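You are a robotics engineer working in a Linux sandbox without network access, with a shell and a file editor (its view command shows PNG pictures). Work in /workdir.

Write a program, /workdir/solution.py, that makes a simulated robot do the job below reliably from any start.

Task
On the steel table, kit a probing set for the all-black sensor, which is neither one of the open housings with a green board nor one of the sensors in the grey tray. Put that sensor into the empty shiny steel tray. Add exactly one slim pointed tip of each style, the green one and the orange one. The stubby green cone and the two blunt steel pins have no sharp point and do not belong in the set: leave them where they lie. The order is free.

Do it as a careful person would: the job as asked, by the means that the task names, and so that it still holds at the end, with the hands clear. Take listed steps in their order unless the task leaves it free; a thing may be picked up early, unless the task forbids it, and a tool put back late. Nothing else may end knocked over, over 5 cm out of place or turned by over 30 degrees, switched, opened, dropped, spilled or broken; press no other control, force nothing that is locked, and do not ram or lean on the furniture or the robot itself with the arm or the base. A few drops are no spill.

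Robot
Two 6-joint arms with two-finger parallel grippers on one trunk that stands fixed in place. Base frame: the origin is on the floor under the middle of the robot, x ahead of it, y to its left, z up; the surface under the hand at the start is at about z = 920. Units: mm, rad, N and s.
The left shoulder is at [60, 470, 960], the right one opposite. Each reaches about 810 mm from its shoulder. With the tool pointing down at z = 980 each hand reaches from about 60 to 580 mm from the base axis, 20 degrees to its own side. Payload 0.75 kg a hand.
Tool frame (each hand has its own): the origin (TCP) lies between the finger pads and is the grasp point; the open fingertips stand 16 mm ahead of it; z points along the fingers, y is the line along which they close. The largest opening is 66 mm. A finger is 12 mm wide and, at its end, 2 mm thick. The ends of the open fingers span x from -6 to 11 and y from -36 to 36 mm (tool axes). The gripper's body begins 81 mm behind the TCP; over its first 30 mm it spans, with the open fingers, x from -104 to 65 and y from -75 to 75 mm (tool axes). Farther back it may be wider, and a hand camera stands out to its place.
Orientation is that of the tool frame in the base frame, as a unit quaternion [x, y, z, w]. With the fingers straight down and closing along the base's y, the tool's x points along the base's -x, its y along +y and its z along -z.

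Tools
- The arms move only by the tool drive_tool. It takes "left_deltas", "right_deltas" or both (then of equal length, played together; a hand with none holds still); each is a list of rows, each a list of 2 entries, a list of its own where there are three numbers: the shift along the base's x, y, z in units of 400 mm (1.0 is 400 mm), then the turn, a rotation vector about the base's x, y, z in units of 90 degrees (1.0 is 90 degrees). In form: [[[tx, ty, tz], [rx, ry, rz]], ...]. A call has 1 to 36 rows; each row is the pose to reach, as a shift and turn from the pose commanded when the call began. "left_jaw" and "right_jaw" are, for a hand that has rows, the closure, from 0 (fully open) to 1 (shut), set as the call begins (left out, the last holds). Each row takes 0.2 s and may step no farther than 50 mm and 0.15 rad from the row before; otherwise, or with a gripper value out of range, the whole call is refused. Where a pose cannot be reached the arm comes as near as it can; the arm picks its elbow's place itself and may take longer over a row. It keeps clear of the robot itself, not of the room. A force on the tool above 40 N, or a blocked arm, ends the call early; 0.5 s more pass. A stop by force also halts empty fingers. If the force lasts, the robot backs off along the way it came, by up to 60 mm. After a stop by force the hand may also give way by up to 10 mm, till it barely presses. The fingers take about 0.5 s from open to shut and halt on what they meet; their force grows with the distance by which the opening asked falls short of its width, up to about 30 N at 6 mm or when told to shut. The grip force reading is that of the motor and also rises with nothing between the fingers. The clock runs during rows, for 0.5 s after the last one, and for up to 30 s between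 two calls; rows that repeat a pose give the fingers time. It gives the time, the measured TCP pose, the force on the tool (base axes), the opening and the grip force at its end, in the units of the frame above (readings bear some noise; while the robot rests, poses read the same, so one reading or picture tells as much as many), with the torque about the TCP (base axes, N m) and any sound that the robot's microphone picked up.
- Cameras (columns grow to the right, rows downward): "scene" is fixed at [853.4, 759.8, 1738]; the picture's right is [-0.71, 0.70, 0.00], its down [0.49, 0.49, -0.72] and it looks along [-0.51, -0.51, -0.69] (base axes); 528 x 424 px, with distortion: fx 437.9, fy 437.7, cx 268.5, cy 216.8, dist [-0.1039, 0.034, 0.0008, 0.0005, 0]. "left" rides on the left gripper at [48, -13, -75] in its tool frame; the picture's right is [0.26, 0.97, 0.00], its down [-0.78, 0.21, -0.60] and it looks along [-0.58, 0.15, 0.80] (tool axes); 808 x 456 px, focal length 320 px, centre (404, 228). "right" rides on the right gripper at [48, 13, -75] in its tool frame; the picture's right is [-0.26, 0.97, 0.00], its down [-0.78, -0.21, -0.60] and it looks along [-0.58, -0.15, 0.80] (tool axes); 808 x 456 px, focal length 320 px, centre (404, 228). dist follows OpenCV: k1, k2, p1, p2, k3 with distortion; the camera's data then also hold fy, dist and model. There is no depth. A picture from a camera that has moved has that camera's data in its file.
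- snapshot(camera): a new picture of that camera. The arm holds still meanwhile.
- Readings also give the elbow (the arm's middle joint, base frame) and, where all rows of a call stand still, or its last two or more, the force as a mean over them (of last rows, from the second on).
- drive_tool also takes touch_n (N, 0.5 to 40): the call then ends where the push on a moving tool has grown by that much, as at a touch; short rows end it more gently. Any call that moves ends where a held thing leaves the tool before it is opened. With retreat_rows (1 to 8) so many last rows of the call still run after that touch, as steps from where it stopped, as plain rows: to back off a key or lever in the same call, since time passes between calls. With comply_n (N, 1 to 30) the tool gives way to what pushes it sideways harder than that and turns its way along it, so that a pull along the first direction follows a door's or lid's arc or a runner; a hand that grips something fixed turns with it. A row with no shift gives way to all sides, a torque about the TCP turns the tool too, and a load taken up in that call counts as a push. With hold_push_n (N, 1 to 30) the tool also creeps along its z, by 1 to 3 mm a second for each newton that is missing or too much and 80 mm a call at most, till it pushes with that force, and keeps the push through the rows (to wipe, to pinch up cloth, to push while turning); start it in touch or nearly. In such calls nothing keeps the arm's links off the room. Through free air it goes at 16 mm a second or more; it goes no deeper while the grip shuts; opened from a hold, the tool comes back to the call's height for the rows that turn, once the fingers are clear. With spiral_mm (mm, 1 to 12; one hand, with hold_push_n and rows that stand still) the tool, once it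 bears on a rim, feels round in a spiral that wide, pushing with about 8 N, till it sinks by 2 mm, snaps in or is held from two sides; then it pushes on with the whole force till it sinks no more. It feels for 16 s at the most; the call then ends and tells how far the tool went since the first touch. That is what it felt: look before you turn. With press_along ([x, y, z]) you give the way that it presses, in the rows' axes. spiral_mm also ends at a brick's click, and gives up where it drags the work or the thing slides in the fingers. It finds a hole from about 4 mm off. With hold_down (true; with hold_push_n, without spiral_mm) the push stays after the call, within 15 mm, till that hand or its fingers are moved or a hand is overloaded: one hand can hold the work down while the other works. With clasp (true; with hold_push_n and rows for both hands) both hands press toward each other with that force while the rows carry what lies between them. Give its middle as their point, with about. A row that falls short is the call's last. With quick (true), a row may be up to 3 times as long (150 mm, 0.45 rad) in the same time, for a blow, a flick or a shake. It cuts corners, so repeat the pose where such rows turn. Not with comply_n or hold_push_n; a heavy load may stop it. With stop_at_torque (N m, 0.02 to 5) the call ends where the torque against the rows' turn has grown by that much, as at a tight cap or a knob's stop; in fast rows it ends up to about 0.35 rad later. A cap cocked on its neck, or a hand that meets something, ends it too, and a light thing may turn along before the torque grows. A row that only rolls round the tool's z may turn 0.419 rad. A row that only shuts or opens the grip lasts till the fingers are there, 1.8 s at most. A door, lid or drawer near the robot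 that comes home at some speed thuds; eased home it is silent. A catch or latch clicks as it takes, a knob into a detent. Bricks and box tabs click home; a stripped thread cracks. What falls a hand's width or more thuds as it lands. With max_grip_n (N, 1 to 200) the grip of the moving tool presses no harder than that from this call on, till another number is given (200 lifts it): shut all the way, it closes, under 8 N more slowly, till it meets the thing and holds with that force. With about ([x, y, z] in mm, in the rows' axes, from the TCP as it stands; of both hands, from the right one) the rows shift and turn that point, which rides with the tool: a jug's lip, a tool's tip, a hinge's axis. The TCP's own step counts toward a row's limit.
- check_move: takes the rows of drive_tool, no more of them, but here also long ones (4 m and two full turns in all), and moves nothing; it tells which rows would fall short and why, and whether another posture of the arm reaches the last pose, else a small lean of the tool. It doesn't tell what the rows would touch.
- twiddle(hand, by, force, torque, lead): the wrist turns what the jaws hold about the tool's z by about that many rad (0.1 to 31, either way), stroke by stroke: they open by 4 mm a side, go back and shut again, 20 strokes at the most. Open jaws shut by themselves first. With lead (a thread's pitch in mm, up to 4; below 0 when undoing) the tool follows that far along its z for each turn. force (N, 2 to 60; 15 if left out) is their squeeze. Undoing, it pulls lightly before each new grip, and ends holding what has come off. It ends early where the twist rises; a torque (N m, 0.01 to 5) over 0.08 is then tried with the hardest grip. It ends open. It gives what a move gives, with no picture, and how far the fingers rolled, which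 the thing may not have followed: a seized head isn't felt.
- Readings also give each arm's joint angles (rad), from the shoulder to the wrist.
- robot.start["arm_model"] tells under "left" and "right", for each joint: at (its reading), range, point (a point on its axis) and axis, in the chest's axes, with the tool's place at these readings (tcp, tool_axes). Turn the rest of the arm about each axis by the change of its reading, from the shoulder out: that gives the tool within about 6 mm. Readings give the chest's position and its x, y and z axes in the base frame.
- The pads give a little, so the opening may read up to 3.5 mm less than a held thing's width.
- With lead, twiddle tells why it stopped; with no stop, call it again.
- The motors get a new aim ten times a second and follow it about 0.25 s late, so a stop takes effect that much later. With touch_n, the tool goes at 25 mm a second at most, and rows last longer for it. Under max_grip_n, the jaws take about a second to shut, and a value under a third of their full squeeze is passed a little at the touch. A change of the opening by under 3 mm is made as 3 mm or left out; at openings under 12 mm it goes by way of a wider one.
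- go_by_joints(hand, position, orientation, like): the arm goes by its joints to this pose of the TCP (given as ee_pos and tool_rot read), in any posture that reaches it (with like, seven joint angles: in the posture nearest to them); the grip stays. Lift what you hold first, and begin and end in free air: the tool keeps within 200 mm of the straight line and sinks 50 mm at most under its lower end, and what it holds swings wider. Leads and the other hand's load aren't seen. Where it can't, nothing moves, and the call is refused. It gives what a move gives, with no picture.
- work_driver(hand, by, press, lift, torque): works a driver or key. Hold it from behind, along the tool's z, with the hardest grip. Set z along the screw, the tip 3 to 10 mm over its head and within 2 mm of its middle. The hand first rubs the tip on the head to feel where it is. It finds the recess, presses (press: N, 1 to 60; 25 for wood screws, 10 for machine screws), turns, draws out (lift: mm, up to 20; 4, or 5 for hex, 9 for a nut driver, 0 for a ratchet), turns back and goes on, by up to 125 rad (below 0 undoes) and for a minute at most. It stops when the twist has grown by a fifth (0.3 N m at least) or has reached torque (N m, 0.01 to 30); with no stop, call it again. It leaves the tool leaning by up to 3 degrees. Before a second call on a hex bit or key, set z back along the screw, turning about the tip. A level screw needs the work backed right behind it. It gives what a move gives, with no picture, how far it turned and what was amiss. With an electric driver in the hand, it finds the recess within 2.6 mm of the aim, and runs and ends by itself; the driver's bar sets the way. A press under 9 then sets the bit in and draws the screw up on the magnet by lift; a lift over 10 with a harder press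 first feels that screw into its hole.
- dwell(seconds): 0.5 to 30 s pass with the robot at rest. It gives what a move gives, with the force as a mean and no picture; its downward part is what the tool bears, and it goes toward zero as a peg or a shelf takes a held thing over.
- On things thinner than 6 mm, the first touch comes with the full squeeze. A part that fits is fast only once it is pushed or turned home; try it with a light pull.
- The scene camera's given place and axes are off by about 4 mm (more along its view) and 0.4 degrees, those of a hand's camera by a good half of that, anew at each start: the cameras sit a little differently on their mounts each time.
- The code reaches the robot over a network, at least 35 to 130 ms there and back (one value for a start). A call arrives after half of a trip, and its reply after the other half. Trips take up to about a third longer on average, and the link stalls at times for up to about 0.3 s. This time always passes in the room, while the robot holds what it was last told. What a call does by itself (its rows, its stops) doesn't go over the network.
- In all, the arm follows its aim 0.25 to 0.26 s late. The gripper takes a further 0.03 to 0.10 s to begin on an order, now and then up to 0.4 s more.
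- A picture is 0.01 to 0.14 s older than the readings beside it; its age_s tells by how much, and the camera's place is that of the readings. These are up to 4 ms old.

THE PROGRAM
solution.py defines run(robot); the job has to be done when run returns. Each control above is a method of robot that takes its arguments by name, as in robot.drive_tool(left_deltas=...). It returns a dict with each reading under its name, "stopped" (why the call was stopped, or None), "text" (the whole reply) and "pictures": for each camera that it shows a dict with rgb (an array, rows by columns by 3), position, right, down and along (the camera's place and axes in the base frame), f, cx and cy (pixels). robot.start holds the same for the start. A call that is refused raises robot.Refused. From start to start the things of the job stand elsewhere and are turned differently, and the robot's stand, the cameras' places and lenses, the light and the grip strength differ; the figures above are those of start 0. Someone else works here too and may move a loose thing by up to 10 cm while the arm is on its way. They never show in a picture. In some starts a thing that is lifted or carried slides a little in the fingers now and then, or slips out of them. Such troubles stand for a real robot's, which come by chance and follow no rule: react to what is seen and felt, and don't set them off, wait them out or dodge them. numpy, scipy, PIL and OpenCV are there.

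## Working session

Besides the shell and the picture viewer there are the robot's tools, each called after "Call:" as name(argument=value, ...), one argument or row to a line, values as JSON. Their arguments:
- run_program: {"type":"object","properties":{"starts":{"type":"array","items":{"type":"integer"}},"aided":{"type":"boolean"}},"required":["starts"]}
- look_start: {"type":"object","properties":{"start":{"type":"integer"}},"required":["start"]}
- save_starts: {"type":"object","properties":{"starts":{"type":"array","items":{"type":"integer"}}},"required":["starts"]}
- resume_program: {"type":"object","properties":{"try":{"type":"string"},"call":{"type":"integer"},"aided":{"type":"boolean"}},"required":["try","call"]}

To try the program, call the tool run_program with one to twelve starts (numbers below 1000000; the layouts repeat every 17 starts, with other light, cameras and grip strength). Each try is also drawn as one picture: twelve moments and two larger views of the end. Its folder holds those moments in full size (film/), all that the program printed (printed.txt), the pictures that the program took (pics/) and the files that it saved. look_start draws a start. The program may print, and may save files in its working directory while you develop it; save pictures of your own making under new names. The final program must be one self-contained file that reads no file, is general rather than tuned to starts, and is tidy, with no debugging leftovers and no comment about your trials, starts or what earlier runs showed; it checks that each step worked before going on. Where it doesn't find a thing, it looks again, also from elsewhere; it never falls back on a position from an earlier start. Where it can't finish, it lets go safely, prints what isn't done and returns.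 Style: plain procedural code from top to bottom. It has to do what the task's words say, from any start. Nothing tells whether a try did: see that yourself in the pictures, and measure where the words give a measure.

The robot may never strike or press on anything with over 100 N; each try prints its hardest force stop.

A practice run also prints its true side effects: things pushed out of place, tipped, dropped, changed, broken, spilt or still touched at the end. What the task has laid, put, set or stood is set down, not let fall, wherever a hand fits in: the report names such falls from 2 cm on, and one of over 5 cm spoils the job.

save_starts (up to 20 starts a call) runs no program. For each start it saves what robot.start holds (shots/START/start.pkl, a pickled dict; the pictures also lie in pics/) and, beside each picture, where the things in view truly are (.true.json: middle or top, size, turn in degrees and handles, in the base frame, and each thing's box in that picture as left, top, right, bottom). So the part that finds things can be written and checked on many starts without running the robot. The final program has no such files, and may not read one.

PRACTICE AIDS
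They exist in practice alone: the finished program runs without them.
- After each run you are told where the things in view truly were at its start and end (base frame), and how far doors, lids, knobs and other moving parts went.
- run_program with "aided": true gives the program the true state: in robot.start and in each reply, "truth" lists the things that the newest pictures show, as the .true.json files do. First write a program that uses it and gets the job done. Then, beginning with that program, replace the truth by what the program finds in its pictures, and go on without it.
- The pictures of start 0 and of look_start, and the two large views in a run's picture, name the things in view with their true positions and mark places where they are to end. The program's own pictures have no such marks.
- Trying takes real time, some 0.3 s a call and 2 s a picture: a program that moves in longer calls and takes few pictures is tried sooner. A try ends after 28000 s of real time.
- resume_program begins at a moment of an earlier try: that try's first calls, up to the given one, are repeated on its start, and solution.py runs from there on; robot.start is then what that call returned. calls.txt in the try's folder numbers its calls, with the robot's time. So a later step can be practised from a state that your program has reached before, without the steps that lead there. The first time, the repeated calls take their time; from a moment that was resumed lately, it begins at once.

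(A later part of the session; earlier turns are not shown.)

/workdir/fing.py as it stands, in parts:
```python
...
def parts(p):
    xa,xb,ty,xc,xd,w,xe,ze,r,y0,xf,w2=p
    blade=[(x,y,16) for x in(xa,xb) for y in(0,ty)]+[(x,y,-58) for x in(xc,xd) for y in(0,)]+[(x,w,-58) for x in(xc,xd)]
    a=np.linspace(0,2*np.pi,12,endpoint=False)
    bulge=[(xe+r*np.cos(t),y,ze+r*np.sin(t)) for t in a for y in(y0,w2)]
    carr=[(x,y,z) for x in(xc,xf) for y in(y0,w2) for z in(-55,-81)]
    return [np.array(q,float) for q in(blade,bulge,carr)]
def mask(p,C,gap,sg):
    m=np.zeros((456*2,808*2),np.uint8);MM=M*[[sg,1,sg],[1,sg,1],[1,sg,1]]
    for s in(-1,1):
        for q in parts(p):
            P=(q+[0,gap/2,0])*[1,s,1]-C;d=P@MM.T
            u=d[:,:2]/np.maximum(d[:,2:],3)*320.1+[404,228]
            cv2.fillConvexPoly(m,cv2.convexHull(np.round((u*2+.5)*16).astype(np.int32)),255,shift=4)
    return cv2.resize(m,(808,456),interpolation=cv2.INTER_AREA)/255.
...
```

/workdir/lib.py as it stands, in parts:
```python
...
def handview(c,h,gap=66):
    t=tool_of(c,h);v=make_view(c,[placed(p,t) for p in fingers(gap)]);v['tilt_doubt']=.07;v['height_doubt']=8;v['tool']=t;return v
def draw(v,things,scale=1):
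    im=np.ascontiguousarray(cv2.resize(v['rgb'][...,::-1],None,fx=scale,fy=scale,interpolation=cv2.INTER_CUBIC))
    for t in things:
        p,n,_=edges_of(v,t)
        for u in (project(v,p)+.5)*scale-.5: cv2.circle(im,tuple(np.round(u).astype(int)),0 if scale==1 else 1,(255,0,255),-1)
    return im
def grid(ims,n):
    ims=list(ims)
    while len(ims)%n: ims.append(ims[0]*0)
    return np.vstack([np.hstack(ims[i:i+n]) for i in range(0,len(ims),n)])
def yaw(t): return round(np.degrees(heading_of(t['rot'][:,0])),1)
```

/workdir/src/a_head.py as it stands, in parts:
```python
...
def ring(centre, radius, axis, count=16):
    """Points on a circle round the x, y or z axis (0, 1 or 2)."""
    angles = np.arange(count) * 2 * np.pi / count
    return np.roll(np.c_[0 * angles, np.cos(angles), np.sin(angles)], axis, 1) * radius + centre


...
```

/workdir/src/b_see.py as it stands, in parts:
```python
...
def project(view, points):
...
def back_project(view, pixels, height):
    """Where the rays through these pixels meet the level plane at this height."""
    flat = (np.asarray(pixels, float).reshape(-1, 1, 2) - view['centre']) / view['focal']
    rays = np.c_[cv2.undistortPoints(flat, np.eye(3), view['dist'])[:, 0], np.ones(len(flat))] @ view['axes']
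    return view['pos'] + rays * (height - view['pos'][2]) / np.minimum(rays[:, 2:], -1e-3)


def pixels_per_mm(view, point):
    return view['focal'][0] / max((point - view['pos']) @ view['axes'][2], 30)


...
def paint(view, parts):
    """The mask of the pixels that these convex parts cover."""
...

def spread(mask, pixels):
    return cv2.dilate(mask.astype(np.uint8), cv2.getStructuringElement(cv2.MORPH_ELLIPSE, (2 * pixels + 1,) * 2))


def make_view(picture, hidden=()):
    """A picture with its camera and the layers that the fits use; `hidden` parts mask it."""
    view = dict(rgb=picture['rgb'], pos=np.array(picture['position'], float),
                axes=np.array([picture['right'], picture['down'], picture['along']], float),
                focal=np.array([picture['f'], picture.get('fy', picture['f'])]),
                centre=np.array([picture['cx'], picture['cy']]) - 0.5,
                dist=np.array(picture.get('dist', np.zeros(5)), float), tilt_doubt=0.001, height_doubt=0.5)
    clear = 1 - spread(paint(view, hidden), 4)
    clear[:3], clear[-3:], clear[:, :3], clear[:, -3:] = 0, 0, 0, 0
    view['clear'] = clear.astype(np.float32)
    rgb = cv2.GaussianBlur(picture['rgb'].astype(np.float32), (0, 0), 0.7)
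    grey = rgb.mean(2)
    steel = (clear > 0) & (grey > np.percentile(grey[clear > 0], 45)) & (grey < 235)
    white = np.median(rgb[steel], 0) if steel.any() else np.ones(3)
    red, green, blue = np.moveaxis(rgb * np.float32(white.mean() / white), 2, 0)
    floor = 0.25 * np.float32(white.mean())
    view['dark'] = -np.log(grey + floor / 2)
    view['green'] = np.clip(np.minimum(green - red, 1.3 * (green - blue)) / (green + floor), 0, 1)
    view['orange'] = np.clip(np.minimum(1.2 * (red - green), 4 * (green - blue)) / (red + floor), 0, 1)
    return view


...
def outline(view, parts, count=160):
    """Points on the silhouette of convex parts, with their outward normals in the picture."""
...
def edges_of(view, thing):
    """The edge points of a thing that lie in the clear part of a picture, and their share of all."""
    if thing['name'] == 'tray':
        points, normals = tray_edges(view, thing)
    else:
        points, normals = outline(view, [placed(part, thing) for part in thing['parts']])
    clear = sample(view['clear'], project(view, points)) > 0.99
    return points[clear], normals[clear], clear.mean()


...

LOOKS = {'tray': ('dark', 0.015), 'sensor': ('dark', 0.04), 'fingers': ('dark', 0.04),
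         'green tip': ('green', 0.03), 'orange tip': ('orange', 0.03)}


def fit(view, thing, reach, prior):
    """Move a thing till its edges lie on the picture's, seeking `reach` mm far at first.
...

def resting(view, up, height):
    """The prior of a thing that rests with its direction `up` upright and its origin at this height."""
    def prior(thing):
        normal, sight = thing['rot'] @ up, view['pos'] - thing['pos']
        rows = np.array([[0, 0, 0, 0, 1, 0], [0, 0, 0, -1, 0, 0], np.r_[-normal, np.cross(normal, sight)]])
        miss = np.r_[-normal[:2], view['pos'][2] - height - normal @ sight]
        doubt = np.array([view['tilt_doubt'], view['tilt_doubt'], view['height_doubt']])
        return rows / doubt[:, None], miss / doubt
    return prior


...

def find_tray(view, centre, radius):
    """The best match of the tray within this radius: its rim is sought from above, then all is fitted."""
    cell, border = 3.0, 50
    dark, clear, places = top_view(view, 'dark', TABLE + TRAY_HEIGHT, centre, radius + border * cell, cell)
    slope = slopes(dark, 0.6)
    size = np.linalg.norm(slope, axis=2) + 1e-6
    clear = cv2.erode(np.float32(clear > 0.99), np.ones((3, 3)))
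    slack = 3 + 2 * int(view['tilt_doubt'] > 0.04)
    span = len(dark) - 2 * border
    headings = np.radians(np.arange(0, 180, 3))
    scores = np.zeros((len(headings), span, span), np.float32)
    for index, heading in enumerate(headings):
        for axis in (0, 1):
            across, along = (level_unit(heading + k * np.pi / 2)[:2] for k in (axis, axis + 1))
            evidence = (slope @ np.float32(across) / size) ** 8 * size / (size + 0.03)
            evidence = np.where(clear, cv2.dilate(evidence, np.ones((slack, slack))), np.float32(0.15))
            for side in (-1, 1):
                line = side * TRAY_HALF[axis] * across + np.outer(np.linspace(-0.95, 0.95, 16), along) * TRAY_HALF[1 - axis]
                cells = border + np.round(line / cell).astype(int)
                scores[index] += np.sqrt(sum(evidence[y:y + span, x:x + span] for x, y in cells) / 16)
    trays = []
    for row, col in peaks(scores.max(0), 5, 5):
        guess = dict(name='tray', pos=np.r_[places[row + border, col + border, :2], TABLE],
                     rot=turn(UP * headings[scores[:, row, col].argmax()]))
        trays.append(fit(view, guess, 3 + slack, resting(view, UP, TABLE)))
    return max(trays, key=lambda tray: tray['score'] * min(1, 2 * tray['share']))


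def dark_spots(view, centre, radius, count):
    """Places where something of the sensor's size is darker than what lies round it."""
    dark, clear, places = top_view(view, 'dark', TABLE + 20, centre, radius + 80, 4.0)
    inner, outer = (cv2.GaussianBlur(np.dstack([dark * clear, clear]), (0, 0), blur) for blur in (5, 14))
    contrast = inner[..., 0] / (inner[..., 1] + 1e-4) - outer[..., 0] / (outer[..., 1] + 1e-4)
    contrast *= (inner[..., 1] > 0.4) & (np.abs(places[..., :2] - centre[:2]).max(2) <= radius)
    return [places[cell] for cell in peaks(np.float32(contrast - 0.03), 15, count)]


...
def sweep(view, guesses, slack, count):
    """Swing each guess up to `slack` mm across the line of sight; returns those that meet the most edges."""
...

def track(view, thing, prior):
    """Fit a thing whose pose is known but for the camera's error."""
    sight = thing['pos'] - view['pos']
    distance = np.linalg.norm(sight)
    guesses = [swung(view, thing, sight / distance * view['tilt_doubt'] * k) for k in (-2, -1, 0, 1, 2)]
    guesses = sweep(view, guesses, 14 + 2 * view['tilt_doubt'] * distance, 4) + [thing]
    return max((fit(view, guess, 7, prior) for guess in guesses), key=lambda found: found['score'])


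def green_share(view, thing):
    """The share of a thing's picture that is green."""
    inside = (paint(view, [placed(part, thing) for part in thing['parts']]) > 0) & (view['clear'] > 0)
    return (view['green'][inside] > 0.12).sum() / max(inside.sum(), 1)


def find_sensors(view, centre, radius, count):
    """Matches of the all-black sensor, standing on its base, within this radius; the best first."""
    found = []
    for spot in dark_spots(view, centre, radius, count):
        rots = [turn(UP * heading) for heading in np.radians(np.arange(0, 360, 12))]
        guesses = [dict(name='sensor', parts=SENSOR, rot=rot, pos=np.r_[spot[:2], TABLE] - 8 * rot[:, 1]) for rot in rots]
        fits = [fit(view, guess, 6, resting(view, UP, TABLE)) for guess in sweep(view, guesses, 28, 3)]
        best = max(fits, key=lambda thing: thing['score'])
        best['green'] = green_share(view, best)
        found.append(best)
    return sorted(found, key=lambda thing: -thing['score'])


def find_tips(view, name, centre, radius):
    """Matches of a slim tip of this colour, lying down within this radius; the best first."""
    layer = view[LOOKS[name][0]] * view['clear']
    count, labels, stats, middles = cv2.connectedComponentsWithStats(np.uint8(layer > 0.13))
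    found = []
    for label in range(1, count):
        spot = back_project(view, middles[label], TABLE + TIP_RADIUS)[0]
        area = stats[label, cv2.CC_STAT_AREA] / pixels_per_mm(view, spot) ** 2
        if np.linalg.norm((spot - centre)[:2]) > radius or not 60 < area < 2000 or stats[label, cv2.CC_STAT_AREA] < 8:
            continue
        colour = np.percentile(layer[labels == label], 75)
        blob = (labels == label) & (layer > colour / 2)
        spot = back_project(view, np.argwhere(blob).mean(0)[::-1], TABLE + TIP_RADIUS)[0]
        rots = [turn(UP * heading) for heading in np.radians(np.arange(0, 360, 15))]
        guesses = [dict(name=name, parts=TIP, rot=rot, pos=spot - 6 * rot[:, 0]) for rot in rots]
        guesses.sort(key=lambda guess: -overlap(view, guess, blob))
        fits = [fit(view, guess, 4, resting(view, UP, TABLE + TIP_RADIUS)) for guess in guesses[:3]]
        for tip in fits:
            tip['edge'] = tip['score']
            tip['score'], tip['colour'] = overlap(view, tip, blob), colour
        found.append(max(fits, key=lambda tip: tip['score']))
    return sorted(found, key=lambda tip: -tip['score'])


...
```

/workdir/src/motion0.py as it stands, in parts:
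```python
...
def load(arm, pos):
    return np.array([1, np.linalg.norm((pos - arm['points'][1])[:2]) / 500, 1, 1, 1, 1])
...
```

```bash
cd /workdir && cat > t7.py <<'EOF'
from lib import *
R=np.array([60,-470]);L=np.array([60,470])
for s in range(17):
    T=json.load(open(f'shots/{s}/pics/000_scene.true.json'))['things']
    g=lambda n:[x for x in T if x['name']==n]
    d=lambda x:f"({x['centre'][0]:.0f},{x['centre'][1]:.0f}) R{np.linalg.norm(x['centre'][:2]-R):.0f} L{np.linalg.norm(x['centre'][:2]-L):.0f}"
    t=g('steel tray')[0]
    print(s,'tray',d(t),t['yaw'],'| sens',d(g('pressure sensor')[0]),'|',[d(x) for x in g('dosing nozzle')],[x['centre'][:2] for x in g('tumbling cone')])
st=pickle.load(open('shots/0/start.pkl','rb'))
print(st['arm_model']['right']); print(st.keys())
EOF
python t7.py
```

```text
0 tray (355,0) R555 L555 165.0 | sens (656,286) R963 L624 | ['(510,-167) R543 L780', '(410,-167) R463 L727'] [[684.0, 46.0]]
1 tray (330,-14) R530 L554 -8.0 | sens (623,149) R837 L648 | ['(510,-217) R516 L821', '(410,-217) R432 L771'] [[706.0, 11.0]]
2 tray (452,-33) R587 L638 -169.0 | sens (663,250) R939 L642 | ['(510,-217) R516 L821', '(410,-217) R432 L771'] [[661.0, -81.0]]
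3 tray (345,-55) R503 L597 8.0 | sens (605,283) R930 L576 | ['(510,-217) R516 L821', '(410,-217) R432 L771'] [[732.0, -205.0]]
4 tray (383,69) R628 L515 -12.0 | sens (688,233) R943 L671 | ['(560,-167) R585 L810', '(460,-167) R502 L752'] [[684.0, 50.0]]
5 tray (412,115) R683 L500 -68.0 | sens (673,278) R967 L642 | ['(560,-67) R642 L734', '(460,-67) R568 L670'] [[723.0, 110.0]]
6 tray (427,-64) R547 L648 -169.0 | sens (667,204) R907 L663 | ['(510,-217) R516 L821', '(410,-217) R432 L771'] [[660.0, -20.0]]
7 tray (398,-86) R512 L651 0.0 | sens (472,136) R733 L530 | ['(510,-217) R516 L821', '(410,-217) R432 L771'] [[704.0, 5.0]]
8 tray (401,40) R613 L549 -109.0 | sens (591,317) R949 L553 | ['(560,-167) R585 L810', '(460,-167) R502 L752'] [[754.0, 73.0]]
9 tray (490,-64) R591 L686 86.0 | sens (600,216) R873 L597 | ['(510,-217) R516 L821', '(410,-217) R432 L771'] [[632.0, -132.0]]
10 tray (375,-17) R552 L580 -68.0 | sens (647,174) R871 L657 | ['(510,-217) R516 L821', '(410,-217) R432 L771'] [[625.0, -24.0]]
11 tray (430,37) R628 L570 163.0 | sens (634,251) R922 L614 | ['(510,-117) R572 L740', '(410,-117) R497 L683'] [[602.0, 74.0]]
12 tray (447,28) R631 L587 -28.0 | sens (544,265) R880 L526 | ['(560,-167) R585 L810', '(460,-167) R502 L752'] [[674.0, -50.0]]
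13 tray (384,104) R659 L489 -170.0 | sens (606,195) R860 L611 | ['(560,-67) R642 L734', '(460,-67) R568 L670'] [[754.0, -71.0]]
14 tray (390,-122) R480 L678 6.0 | sens (596,168) R833 L615 | ['(560,-267) R540 L891', '(460,-267) R449 L839'] [[685.0, -122.0]]
15 tray (460,50) R656 L580 0.0 | sens (619,207) R878 L618 | ['(510,-117) R572 L740', '(410,-117) R497 L683'] [[664.0, 99.0]]
16 tray (366,11) R570 L552 99.0 | sens (645,291) R960 L612 | ['(510,-167) R543 L780', '(410,-167) R463 L727'] [[531.0, -63.0]]
{'at': [1.04493, 0.22724, 0.0, 1.05558, 0.00175, 1.87082, 1.04458], 'range': [[-3.05433, 3.05433], [-1.81514, 1.22173], [0.0, 0.0], [0.03491, 3.10669], [-3.05433, 3.05433], [-1.8326, 2.19911], [-3.05433, 3.05433]], 'point': [[60.0, -470.0, -48.0], [60.0, -470.0, 0.0], [60.0, -470.0, 0.0], [123.1, -361.4, 278.9], [219.3, -195.5, 335.6], [267.5, -112.6, 364.0], [266.7, -113.6, 259.3]], 'axis': [[0.0, 0.0, 1.0], [-0.8649, 0.502, 0.0], [0.0, 0.0, 0.0], [-0.8649, 0.502, 0.0], [0.4814, 0.8293, 0.2839], [-0.8651, 0.5016, 0.0017], [-0.0075, -0.0096, -0.9999]], 'slides': [False, False, False, False, False, False, False], 'tcp': [266.1, -114.5, 164.3], 'tool_axes': [[-1.0, 0.0001, 0.0067], [0.0, 1.0, -0.0096], [-0.0067, -0.0096, -0.9999]]}
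dict_keys(['stopped', 'text', 'clock', 'left_ee_pos', 'left_tool_rot', 'left_wrist_force', 'left_ft_torque', 'left_finger_gap', 'left_grasp_force', 'left_joint angles', 'left_elbow', 'right_ee_pos', 'right_tool_rot', 'right_wrist_force', 'right_ft_torque', 'right_finger_gap', 'right_grasp_force', 'right_joint angles', 'right_elbow', 'chest position', 'chest axes', 'pictures', 'arm_model'])
```

```bash
cd /workdir && python - <<'EOF'
import re
s=open('src/a_head.py').read()
s=re.sub(r"TIP = \[.*?\]\nTIP_RADIUS = 7.5","""TIP = [
    np.vstack([ring([x, 0, 0], radius, 0) for x, radius in ((-8.8, 7), (-7.8, 8), (7.8, 8), (8.8, 7))]),
    np.vstack([ring([8.8, 0, 0], 6.1, 0), ring([36, 0, 0], 1, 0)]),
]
TIP_RADIUS = 8.0""",s,flags=re.S)
open('src/a_head.py','w').write(s)
EOF
cat > t8.py <<'EOF'
from lib import *
ims=[]
for s in (0,4,8,9,15,16,17,18):
    d=pickle.load(open(f'shots/{s}/start.pkl','rb'))
    v=make_view(d['pictures']['scene']);C=np.array([520,0,920.])
    S=find_sensors(v,C,800,16)
    S=[a for a in S if a['score']>.55]
    print(s,[(a['pos'][:2].round().tolist(),round(a['score'],2),round(a['share'],2),round(a['green'],2)) for a in S])
    im=draw(v,S,3)
    u=project(v,np.array([620,-560,940.]))
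    ims.append(cv2.getRectSubPix(im,(480,480),tuple(np.clip(u*3,240,1000))))
cv2.imwrite('z.png',grid(ims,4))
EOF
python t8.py
```

```text
0 [([647.0, 283.0], np.float64(0.74), np.float64(1.0), np.float64(0.0)), ([721.0, -471.0], np.float64(0.72), np.float64(0.57), np.float64(0.13)), ([580.0, -443.0], np.float64(0.65), np.float64(1.0), np.float64(0.22))]
4 [([691.0, 234.0], np.float64(0.76), np.float64(1.0), np.float64(0.0)), ([643.0, -799.0], np.float64(0.68), np.float64(0.47), np.float64(0.0)), ([780.0, -467.0], np.float64(0.64), np.float64(0.42), np.float64(0.01)), ([639.0, -439.0], np.float64(0.61), np.float64(1.0), np.float64(0.17))]
8 [([635.0, -433.0], np.float64(0.77), np.float64(0.4), np.float64(0.03)), ([586.0, 320.0], np.float64(0.75), np.float64(1.0), np.float64(0.0))]
9 [([606.0, 218.0], np.float64(0.74), np.float64(1.0), np.float64(0.0)), ([723.0, -540.0], np.float64(0.72), np.float64(0.21), np.float64(0.0)), ([599.0, -487.0], np.float64(0.64), np.float64(0.64), np.float64(0.27))]
15 [([630.0, 213.0], np.float64(0.74), np.float64(1.0), np.float64(0.0)), ([608.0, -373.0], np.float64(0.73), np.float64(0.26), np.float64(0.0))]
16 [([646.0, 285.0], np.float64(0.74), np.float64(1.0), np.float64(0.0)), ([592.0, -439.0], np.float64(0.68), np.float64(0.61), np.float64(0.23)), ([871.0, 220.0], np.float64(0.65), np.float64(0.26), np.float64(0.0)), ([842.0, 23.0], np.float64(0.56), np.float64(0.28), np.float64(0.0))]
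17 [([653.0, 280.0], np.float64(0.78), np.float64(1.0), np.float64(0.0)), ([885.0, 165.0], np.float64(0.59), np.float64(0.3), np.float64(0.0))]
18 [([625.0, 152.0], np.float64(0.78), np.float64(1.0), np.float64(0.0)), ([592.0, -481.0], np.float64(0.75), np.float64(0.46), np.float64(0.25)), ([-124.0, -513.0], np.float64(0.68), np.float64(0.24), np.float64(0.0))]
```

View /workdir/z.png

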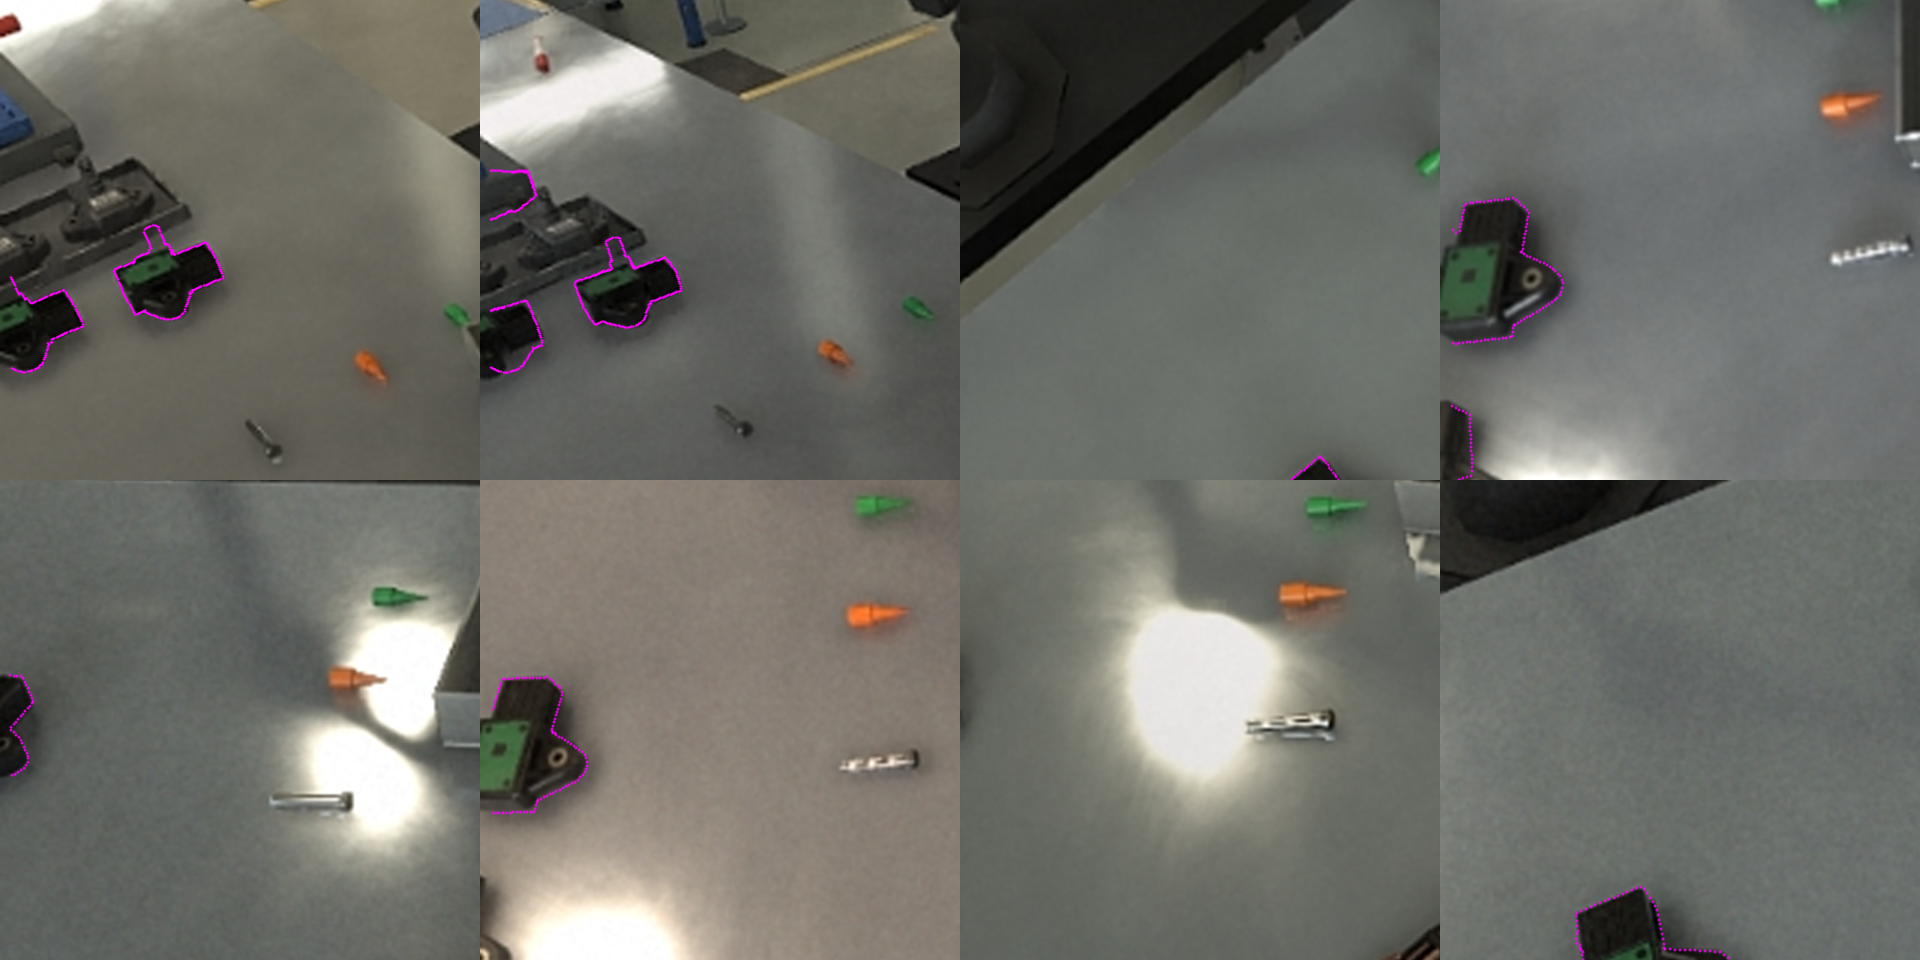

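```bash
cd /workdir && mkdir -p old && cp solution.py old/collect.py && mv src/motion0.py old/ && cp src/a_head.py src/b_see.py old/ && cat > src/a_head.py <<'EOF'
"""Kit the all-black sensor and the green and the orange tip into the steel tray.

Things are found by fitting their shapes to the pictures: first in the scene camera, then ever
closer in the hand cameras, which also show how far each arm's readings are off. Each grasp and
each place in the tray is chosen for reach and clearance. Lengths are in mm, angles in rad.
A pose is a dict with 'pos' and 'rot'; a thing is a pose with a 'name'.
"""
import cv2
import numpy as np
from scipy.spatial import ConvexHull
from scipy.spatial.transform import Rotation

TABLE = 920.0
UP = np.array([0.0, 0.0, 1.0])
KIT = ('sensor', 'green tip', 'orange tip')
TRAY_HALF = np.array([109.0, 89.0])
TRAY_HEIGHT, TRAY_FLOOR = 50.0, 2.0
BEAD, CREASE = 1.5, 2.2                     # half widths of the tray's rim and of its inner edges
TIP_RADIUS = 8.0
OPENING = 66.0
PAD = np.array([3.0, 0.0, 8.0])             # where the fingers hold a thing, in the tool frame


# ---------------------------------------------------------------- geometry and shapes

def turn(vector):
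    return Rotation.from_rotvec(vector).as_matrix()


def turn_between(start, end):
    return Rotation.from_matrix(end @ start.T).as_rotvec()


def heading_of(vector):
    return np.arctan2(vector[..., 1], vector[..., 0])


def level_unit(heading):
    return np.array([np.cos(heading), np.sin(heading), 0.0])


def wrapped(angle):
    return (angle + np.pi) % (2 * np.pi) - np.pi


def uprighting(direction):
    """The least turn that stands a unit vector upright, as a rotation vector."""
    axis = np.cross(direction, UP)
    return axis / (np.linalg.norm(axis) + 1e-9) * np.arccos(np.clip(direction[2], -1, 1))


def placed(points, pose):
    return points @ pose['rot'].T + pose['pos']


def seen_from(points, pose):
    return (points - pose['pos']) @ pose['rot']


def carried(thing, start, end):
    """A thing or pose after riding along with a frame that went from one pose to another."""
    return dict(thing, pos=placed(seen_from(thing['pos'], start), end), rot=end['rot'] @ start['rot'].T @ thing['rot'])


def shifted(pose, shift):
    return dict(pose, pos=pose['pos'] + shift)


def block(xs, ys, zs):
    return np.array([[x, y, z] for x in xs for y in ys for z in zs], float)


def ring(centre, radius, axis, count=16):
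    """Points on a circle round the x, y or z axis (0, 1 or 2)."""
    angles = np.arange(count) * 2 * np.pi / count
    return np.roll(np.c_[0 * angles, np.cos(angles), np.sin(angles)], axis, 1) * radius + centre


# Shapes are lists of convex parts. The sensor's origin is under its port, a tip's in its hub.
SENSOR = [
    np.vstack([block((-20.5, 20.5), (-13, 47), (0, 30)), block((-18.5, 18.5), (-11, 45), (33.5,))]),
    block((-18, 18), (-47, -13), (1, 25.5)),
    np.vstack([ring([x, 14, z], 13, 2) for x in (-39, 39) for z in (0, 17)] + [block((-20, 20), (-11, 39), (0, 17))]),
    np.vstack([ring([0, 0, z], 10, 2) for z in (33, 49)]),
    np.vstack([ring([0, 0, z], 7, 2) for z in (49, 73)]),
]
TIP = [
    np.vstack([ring([x, 0, 0], radius, 0) for x, radius in ((-8.8, 7), (-7.8, 8), (7.8, 8), (8.8, 7))]),
    np.vstack([ring([8.8, 0, 0], 6.1, 0), ring([36, 0, 0], 1, 0)]),
]
SHAPES = {'sensor': SENSOR, 'green tip': TIP, 'orange tip': TIP}
FINGER = [
    np.vstack([block((-2, 8), (0, 2), (16,)), block((-14, 22), (0, 21), (-58,))]),
    np.vstack([ring([18, y, -51], 11, 1, 8) for y in (2, 22)]),
    block((-14, 20), (2, 23), (-55, -81)),
]
HAND_BODY = [block((-104, 65), (-75, 75), (-81, -160)), block((35, 60), (-30, 30), (-66, -81))]


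def fingers(gap):
    return [(part + [0, gap / 2, 0]) * [1, side, 1] for side in (-1, 1) for part in FINGER]


def parts_of(thing):
    return [placed(part, thing) for part in SHAPES[thing['name']]]


def swollen(parts, by):
    return [(part[:, None] + block(*[(-by, by)] * 3)).reshape(-1, 3) for part in parts]


def in_tray(tray, thing):
    """Whether a thing lies wholly between the tray's walls, down on its floor."""
    corners = seen_from(np.vstack(parts_of(thing)), tray)
    return (np.abs(corners[:, :2]) < TRAY_HALF + 6).all() and corners[:, 2].min() < 20
EOF
python - <<'EOF'
s=open('/workdir/src/b_see.py').read()
s=s.replace("outline(view, [placed(part, thing) for part in thing['parts']])","outline(view, parts_of(thing))")
s=s.replace("paint(view, [placed(part, thing) for part in thing['parts']])","paint(view, parts_of(thing))")
s=s.replace("parts=SENSOR, ","").replace("parts=TIP, ","")
open('/workdir/src/b_see.py','w').write(s)
EOF
grep -n "parts" src/b_see.py; cat runs/005_start7/calls.txt | head -20; python - <<'EOF'
import pickle
d=pickle.load(open('/workdir/shots/0/start.pkl','rb'))
print({k:(v if k!='rgb' else v.shape) for k,v in d['pictures']['left'].items()})
print({k:(v if k!='rgb' else v.shape) for k,v in d['pictures']['scene'].items()})
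EOF
```

```text
31:def paint(view, parts):
32:    """The mask of the pixels that these convex parts cover."""
34:    for part in parts:
45:    """A picture with its camera and the layers that the fits use; `hidden` parts mask it."""
73:def outline(view, parts, count=160):
74:    """Points on the silhouette of convex parts, with their outward normals in the picture."""
76:    for part in parts:
127:        points, normals = outline(view, parts_of(thing))
296:    inside = (paint(view, parts_of(thing)) > 0) & (view['clear'] > 0)
339:    shape = (paint(view, parts_of(thing)) > 0) & (view['clear'] > 0)
1 1.9 s drive_tool
2 3.0 s drive_tool
3 4.2 s drive_tool
4 5.6 s drive_tool
5 5.7 s snapshot
6 7.1 s drive_tool
7 7.2 s snapshot
8 8.6 s drive_tool
9 8.7 s snapshot
10 10.1 s drive_tool
11 11.7 s drive_tool
12 11.8 s snapshot
13 13.2 s drive_tool
14 14.5 s drive_tool
15 15.5 s drive_tool
16 16.5 s drive_tool
17 17.5 s drive_tool
18 18.7 s drive_tool
19 19.7 s drive_tool
20 20.7 s drive_tool
{'position': array([ 217.1,  635. , 1192.4]), 'right': array([-0.256 ,  0.9666, -0.0093]), 'down': array([0.7877, 0.2142, 0.5778]), 'along': array([ 0.5605,  0.1405, -0.8162]), 'f': 320.1, 'cx': 404.0, 'cy': 228.0, 'age_s': 0.07, 'rgb': (456, 808, 3)}
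{'position': array([ 853.4,  759.8, 1738. ]), 'right': array([-0.7114,  0.7028,  0.    ]), 'down': array([ 0.4852,  0.4912, -0.7234]), 'along': array([-0.5084, -0.5147, -0.6904]), 'f': 437.9, 'cx': 268.5, 'cy': 216.8, 'fy': 437.7, 'dist': array([-0.1039,  0.034 ,  0.0008,  0.0005,  0.    ]), 'model': 'radial', 'age_s': 0.082, 'rgb': (424, 528, 3)}
```

```bash
cd /workdir && python - <<'EOF'
s=open('src/b_see.py').read()
s=s.replace('''def make_view(picture, hidden=()):
    """A picture with its camera and the layers that the fits use; `hidden` parts mask it."""''','''def make_view(picture, hidden, tilt_doubt, height_doubt):
    """A picture with its camera and the layers that the fits use; `hidden` parts mask it.

    The doubts say how far the camera's tilt and height may be off.
    """''')
s=s.replace("tilt_doubt=0.001, height_doubt=0.5)","tilt_doubt=tilt_doubt, height_doubt=height_doubt)")
s=s.replace("clear = 1 - spread(paint(view, hidden), 4)","clear = 1 - cv2.dilate(paint(view, hidden), np.ones((7, 7)))")
a=s.index("def spread(");b=s.index("def make_view")
s=s[:a]+s[b:]
s=s.replace('''    view['green'] = np''','''    view['vivid'] = np.ptp([red, green, blue], axis=0) / (6 * floor)
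    view['green'] = np''')
s=s.replace('''LOOKS = {'tray': ('dark', 0.015), 'sensor': ('dark', 0.04), 'fingers': ('dark', 0.04),
         'green tip': ('green', 0.03), 'orange tip': ('orange', 0.03)}


''','')
s=s.replace('''def outline(view''','''# The layer in which a thing's edges show, and the slope of a faint edge there.
EDGES = {'tray': ('dark', 0.015), 'sensor': ('dark', 0.04), 'green tip': ('vivid', 0.02), 'orange tip': ('vivid', 0.02)}


def outline(view''').replace("LOOKS","EDGES")
a=s.index("def find_tray(");b=s.index("def dark_spots")
tray=s[a:b]
s=s[:a]+s[b:]
a=s.index("def green_share")
tray=tray.replace('def find_tray(view, centre, radius):\n    """The best match of the tray within this radius: its rim is sought from above, then all is fitted."""','def find_trays(view, centre, radius):\n    """Matches of the tray within this radius: its rim is sought from above, then all is fitted."""')
tray=tray.replace("    return max(trays, key=lambda tray: tray['score'] * min(1, 2 * tray['share']))","    return trays").replace("resting(view, UP, TABLE)","resting(view, TABLE)")
s=s[:a]+tray+'''def find_sensors(view, centre, radius):
    """Matches of the sensor's shape, standing on its base, within this radius."""
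    sensors = []
    for spot in dark_spots(view, centre, radius, 2 + int(radius / 50)):
        rots = [turn(UP * heading) for heading in np.radians(np.arange(0, 360, 12))]
        guesses = [dict(name='sensor', rot=rot, pos=np.r_[spot[:2], TABLE] - 8 * rot[:, 1]) for rot in rots]
        sensors += [fit(view, guess, 6, resting(view, TABLE)) for guess in sweep(view, guesses, 28, 3)]
    return sensors


def find_tips(view, name, centre, radius, height):
    """Matches of a slim tip of this colour that lies at this height, scored by outline and by colour."""
    layer = view[name.split()[0]] * view['clear']
    count, labels, stats, middles = cv2.connectedComponentsWithStats(np.uint8(layer > 0.15))
    tips = []
    for label in np.flatnonzero(stats[1:, cv2.CC_STAT_AREA] >= 8) + 1:
        spot = back_project(view, middles[label], height)[0]
        area = stats[label, cv2.CC_STAT_AREA] / pixels_per_mm(view, spot) ** 2
        if np.linalg.norm((spot - centre)[:2]) > radius or not 60 < area < 2500:
            continue
        colour = np.percentile(layer[labels == label], 75)
        blob = (labels == label) & (layer > colour / 2)
        spot = back_project(view, np.argwhere(blob).mean(0)[::-1], height)[0]
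        rots = [turn(UP * heading) for heading in np.radians(np.arange(0, 360, 15))]
        guesses = [dict(name=name, rot=rot, pos=spot - 6 * rot[:, 0]) for rot in rots]
        for guess in sorted(guesses, key=lambda guess: -overlap(view, guess, blob))[:3]:
            tip = fit(view, guess, 4, resting(view, height))
            tips.append(dict(tip, score=overlap(view, tip, blob) * min(1, colour / 0.3)))
    return tips


def cover(view, thing):
    """The mask of the clear pixels that a thing covers."""
    return (paint(view, parts_of(thing)) > 0) & (view['clear'] > 0)


def overlap(view, thing, blob):
    """Intersection over union of a thing's picture and a mask."""
    shape = cover(view, thing)
    return np.count_nonzero(shape & blob) / max(np.count_nonzero(shape | blob), 1)


def all_black(view, thing):
    """Whether a thing's picture is much darker than the table and shows no green board."""
    shape = cover(view, thing)
    darker = np.median(view['dark'][shape]) - view['steel']
    thing['darker'], thing['green'] = darker, (view['green'][shape] > 0.12).mean()  # DEBUG
    return darker > 0.45 and (view['green'][shape] > 0.12).mean() < 0.05


def best_of(view, matches, least_score, least_share):
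    """The best of the matches that convince, or None."""
    good = [match for match in matches if match['score'] >= least_score and match['share'] >= least_share
            and (match['name'] != 'sensor' or all_black(view, match))]
    return max(good, key=lambda match: match['score'] * min(1, 1.5 * match['share']), default=None)
'''
s=s.replace('''    view['vivid'] =''','''    view['steel'] = -np.log(4.5 * floor)
    view['vivid'] =''')
s=s.replace('''def resting(view, up, height):
    """The prior of a thing that rests with its direction `up` upright and its origin at this height."""
    def prior(thing):
        normal, sight = thing['rot'] @ up, view['pos'] - thing['pos']''','''def resting(view, height):
    """The prior of a thing that rests level, with its origin at this height."""
    def prior(thing):
        normal, sight = thing['rot'][:, 2], view['pos'] - thing['pos']''')
s=s.replace('''def track(view, thing, prior):
    """Fit a thing whose pose is known but for the camera's error."""''','''def track(view, thing, prior):
    """Matches of a thing whose pose is known but for the camera's error."""''')
s=s.replace("    return max((fit(view, guess, 7, prior) for guess in guesses), key=lambda found: found['score'])","    return [fit(view, guess, 7, prior) for guess in guesses]")
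open('src/b_see.py','w').write(s)

s=open('lib.py').read()
s=s.replace("v=make_view(c,[placed(p,t) for p in fingers(gap)]);v['tilt_doubt']=.07;v['height_doubt']=8;","v=make_view(c,[placed(p,t) for p in swollen(fingers(gap),2)],.07,8);")
open('lib.py','w').write(s)
EOF
cat > t1.py <<'EOF'
from lib import *
def top(M):
    out=[]
    for m in sorted(M,key=lambda m:-m['score']):
        if all(np.linalg.norm(m['pos']-o['pos'])>30 for o in out): out.append(m)
    return out
for s in map(int,sys.argv[1:]):
    d=pickle.load(open(f'shots/{s}/start.pkl','rb'))
    T=json.load(open(f'shots/{s}/pics/000_scene.true.json'))['things']
    g=lambda n:[x for x in T if x['name']==n]
    v=make_view(d['pictures']['scene'],[],.001,.5);C=np.array([520,0,920.])
    M=top(find_trays(v,C,330));t=best_of(v,M,.4,.4)
    x=g('steel tray')[0]
    o=f"{s} tray {(t['pos']-x['centre']+[0,0,25])[:2].round()} {(yaw(t)-x['yaw']+90)%180-90:.1f} "+' '.join(f"{a['score']:.2f}" for a in M[:2])
    M=top(find_sensors(v,C,520));x=g('pressure sensor')[0];t=best_of(v,M,.5,.7)
    o+=f" | sens {(t['pos']-x['centre']+[0,0,37])[:2].round()} {(yaw(t)-x['yaw']+180)%360-180:.0f} "+' '.join(f"{a['score']:.2f}/{a['darker']:.2f}/{a['green']:.2f}" for a in M if 'darker' in a)
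    for n,x in zip(('orange tip','green tip'),g('dosing nozzle')):
        F=top(find_tips(v,n,C,520,928))
        o+=f" | {n[0]} "+(f"{(F[0]['pos']-x['centre'])[:2].round()} {yaw(F[0]):.0f} " if F else '')+' '.join(f"{a['score']:.2f}" for a in F[:2])
    print(o)
EOF
(python t1.py $(seq 0 9) > t1.out &  python t1.py $(seq 10 19) > t3.out; wait); cat t1.out t3.out
```

```text
0 tray [-5. -1.] -0.4 0.61 0.44 | sens [-9. -3.] 0 0.74/0.67/0.00 0.65/1.06/0.22 | o [ -8. -17.] 97 0.77 0.33 | g [-10. -17.] 93 0.62 0.47
1 tray [18. -5.] -1.2 0.56 0.37 | sens [12. -3.] 0 0.76/1.19/0.00 0.73/0.89/0.30 | o [ 13. -15.] 88 0.83 0.15 | g [ 14. -15.] 86 0.77 0.34
2 tray [-1.  9.] 0.8 0.64 0.43 | sens [-6.  3.] -1 0.71/0.61/0.00 0.61/0.89/0.22 0.59/0.94/0.21 | o [-2. -0.] 100 0.70 0.32 | g [ 0. -0.] 98 0.81 0.54
3 tray [19. 11.] -0.8 0.51 0.40 | sens [11.  5.] -0 0.74/1.23/0.00 | o [15. -0.] 92 0.79 0.16 | g [21. -0.] 86 0.62 0.54
4 tray [8. 6.] 0.0 0.60 0.42 | sens [3. 1.] -0 0.76/1.08/0.00 0.61/1.03/0.17 | o [  2. -11.] 100 0.72 0.16 | g [  3. -10.] 94 0.77 0.50
5 tray [ 5. -5.] -0.4 0.59 0.24 | sens [-2. -1.] -0 0.75/1.05/0.00 | o [305. 109.] -40 0.61 0.59 | g [  2. -15.] 92 0.80 0.62
6 tray [ 2. -5.] 0.4 0.59 0.40 | sens [-2.  1.] 0 0.71/0.97/0.00 | o [  1. -16.] 92 0.84 0.15 | g [  1. -16.] 92 0.85 0.27
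7 tray [ 0. -7.] -0.3 0.58 0.45 | sens [-0. -8.] 1 0.66/1.09/0.00 | o [ -2. -19.] 90 0.85 0.14 | g [ -1. -18.] 91 0.80 0.28
8 tray [-2.  2.] 0.1 0.63 | sens [-5.  3.] 0 0.75/1.08/0.00 | o [ -4. -12.] 92 0.88 0.23 | g [ -4. -11.] 92 0.80 0.41
9 tray [ 9. -3.] -0.2 0.62 0.25 | sens [6. 2.] 0 0.74/1.13/0.00 | o [  9. -16.] 94 0.72 0.28 | g [  9. -17.] 93 0.80 0.36
10 tray [-0.  6.] 0.0 0.64 0.40 | sens [-1.  2.] 1 0.72/0.99/0.00 0.60/1.15/0.24 0.58/1.08/0.23 | o [-2. -7.] 88 0.76 0.25 | g [-1. -8.] 98 0.81 0.34
11 tray [-0. -2.] 0.4 0.55 0.36 | sens [-1. -4.] -1 0.69/0.96/0.00 0.61/1.08/0.22 0.60/1.12/0.23 | o [ -1. -14.] -67 0.69 0.31 | g [  1. -16.] 86 0.69 0.53
12 tray [-1. -7.] -0.6 0.54 0.27 | sens [-3. -7.] 1 0.73/0.63/0.00 | o [ -2. -16.] 90 0.87 0.22 | g [ -1. -15.] 90 0.75 0.19
13 tray [-1. -1.] -0.3 0.60 0.26 | sens [-3.  0.] -0 0.76/1.20/0.00 | o [ -3. -14.] 90 0.90 0.32 | g [ -3. -14.] 91 0.82 0.35
14 tray [20.  2.] -0.3 0.63 0.44 | sens [16. -1.] -1 0.73/1.00/0.00 0.62/0.84/0.24 0.60/0.89/0.26 | o [ 19. -12.] 100 0.67 0.21 | g [ 20. -12.] 99 0.72 0.31
15 tray [19.  6.] 0.6 0.54 0.38 | sens [11.  6.] 0 0.74/1.21/0.00 | o [19. -5.] 88 0.68 0.41 | g [21. -4.] 91 0.61 0.33
16 tray [ 7. -5.] 0.0 0.58 0.27 | sens [ 1. -6.] -0 0.74/1.36/0.00 | o [  3. -18.] 91 0.82 0.28 | g [  4. -18.] 90 0.81 0.46
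17 tray [ 7. -7.] 0.2 0.57 0.37 | sens [-3. -6.] 1 0.78/1.21/0.00 | o [  4. -21.] 91 0.77 0.38 | g [  3. -21.] 89 0.83 0.41
18 tray [ 6. -0.] -1.2 0.58 0.34 | sens [2. 3.] 0 0.78/1.21/0.00 | o [  2. -11.] 89 0.86 0.10 | g [  3. -11.] 89 0.80 0.76Traceback (most recent call last):
  File "/workdir/t1.py", line 16, in <module>
    o+=f" | sens {(t['pos']-x['centre']+[0,0,37])[:2].round()} {(yaw(t)-x['yaw']+180)%360-180:.0f} "+' '.join(f"{a['score']:.2f}/{a['darker']:.2f}/{a['green']:.2f}" for a in M if 'darker' in a)
                   ~^^^^^^^
TypeError: 'NoneType' object is not subscriptable
```

```bash
cd /workdir && cat > t9.py <<'EOF'
from lib import *
ims=[]
def top(M):
    out=[]
    for m in sorted(M,key=lambda m:-m['score']):
        if all(np.linalg.norm(m['pos']-o['pos'])>30 for o in out): out.append(m)
    return out
for s,n in ((5,'orange tip'),(5,'green tip'),(18,'green tip'),(19,'sensor'),(0,'sensor'),(2,'sensor')):
    d=pickle.load(open(f'shots/{s}/start.pkl','rb'))
    v=make_view(d['pictures']['scene'],[],.001,.5);C=np.array([520,0,920.])
    F=top(find_sensors(v,C,520) if n=='sensor' else find_tips(v,n,C,520,928))[:2]
    for f in F:
        if n=='sensor': all_black(v,f)
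        print(s,n,f['pos'].round(),f['score'],f['share'],f.get('darker'))
        u=project(v,f['pos'])
        im=cv2.resize(v['rgb'][...,::-1],None,fx=5,fy=5,interpolation=cv2.INTER_CUBIC)
        ims.append(cv2.getRectSubPix(im,(400,400),tuple(u*5)))
cv2.imwrite('z.png',grid(ims,4))
EOF
python t9.py
```

```text
5 orange tip [865.  42. 928.] 0.6133665678113006 0.24060150375939848 None
5 orange tip [562. -82. 928.] 0.5850655419725767 1.0 None
5 green tip [462. -82. 928.] 0.8014184397163121 1.0 None
5 green tip [ 633. -330.  928.] 0.6211453744493393 1.0 None
18 green tip [ 413. -228.  928.] 0.7959183673469388 1.0 None
18 green tip [ 576. -477.  928.] 0.7573529411764706 1.0 None
19 sensor [661. 249. 920.] 0.7826829250909291 1.0 0.41853142
19 sensor [ 585. -490.  920.] 0.6354342635477273 1.0 1.0034685
0 sensor [647. 283. 920.] 0.7372005702739772 1.0 0.6681957
0 sensor [ 721. -471.  920.] 0.7239626761927291 0.5652173913043478 1.316385
2 sensor [657. 253. 920.] 0.705725005512201 1.0 0.60760736
2 sensor [ 585. -470.  920.] 0.6092156966327563 1.0 0.8939419
```

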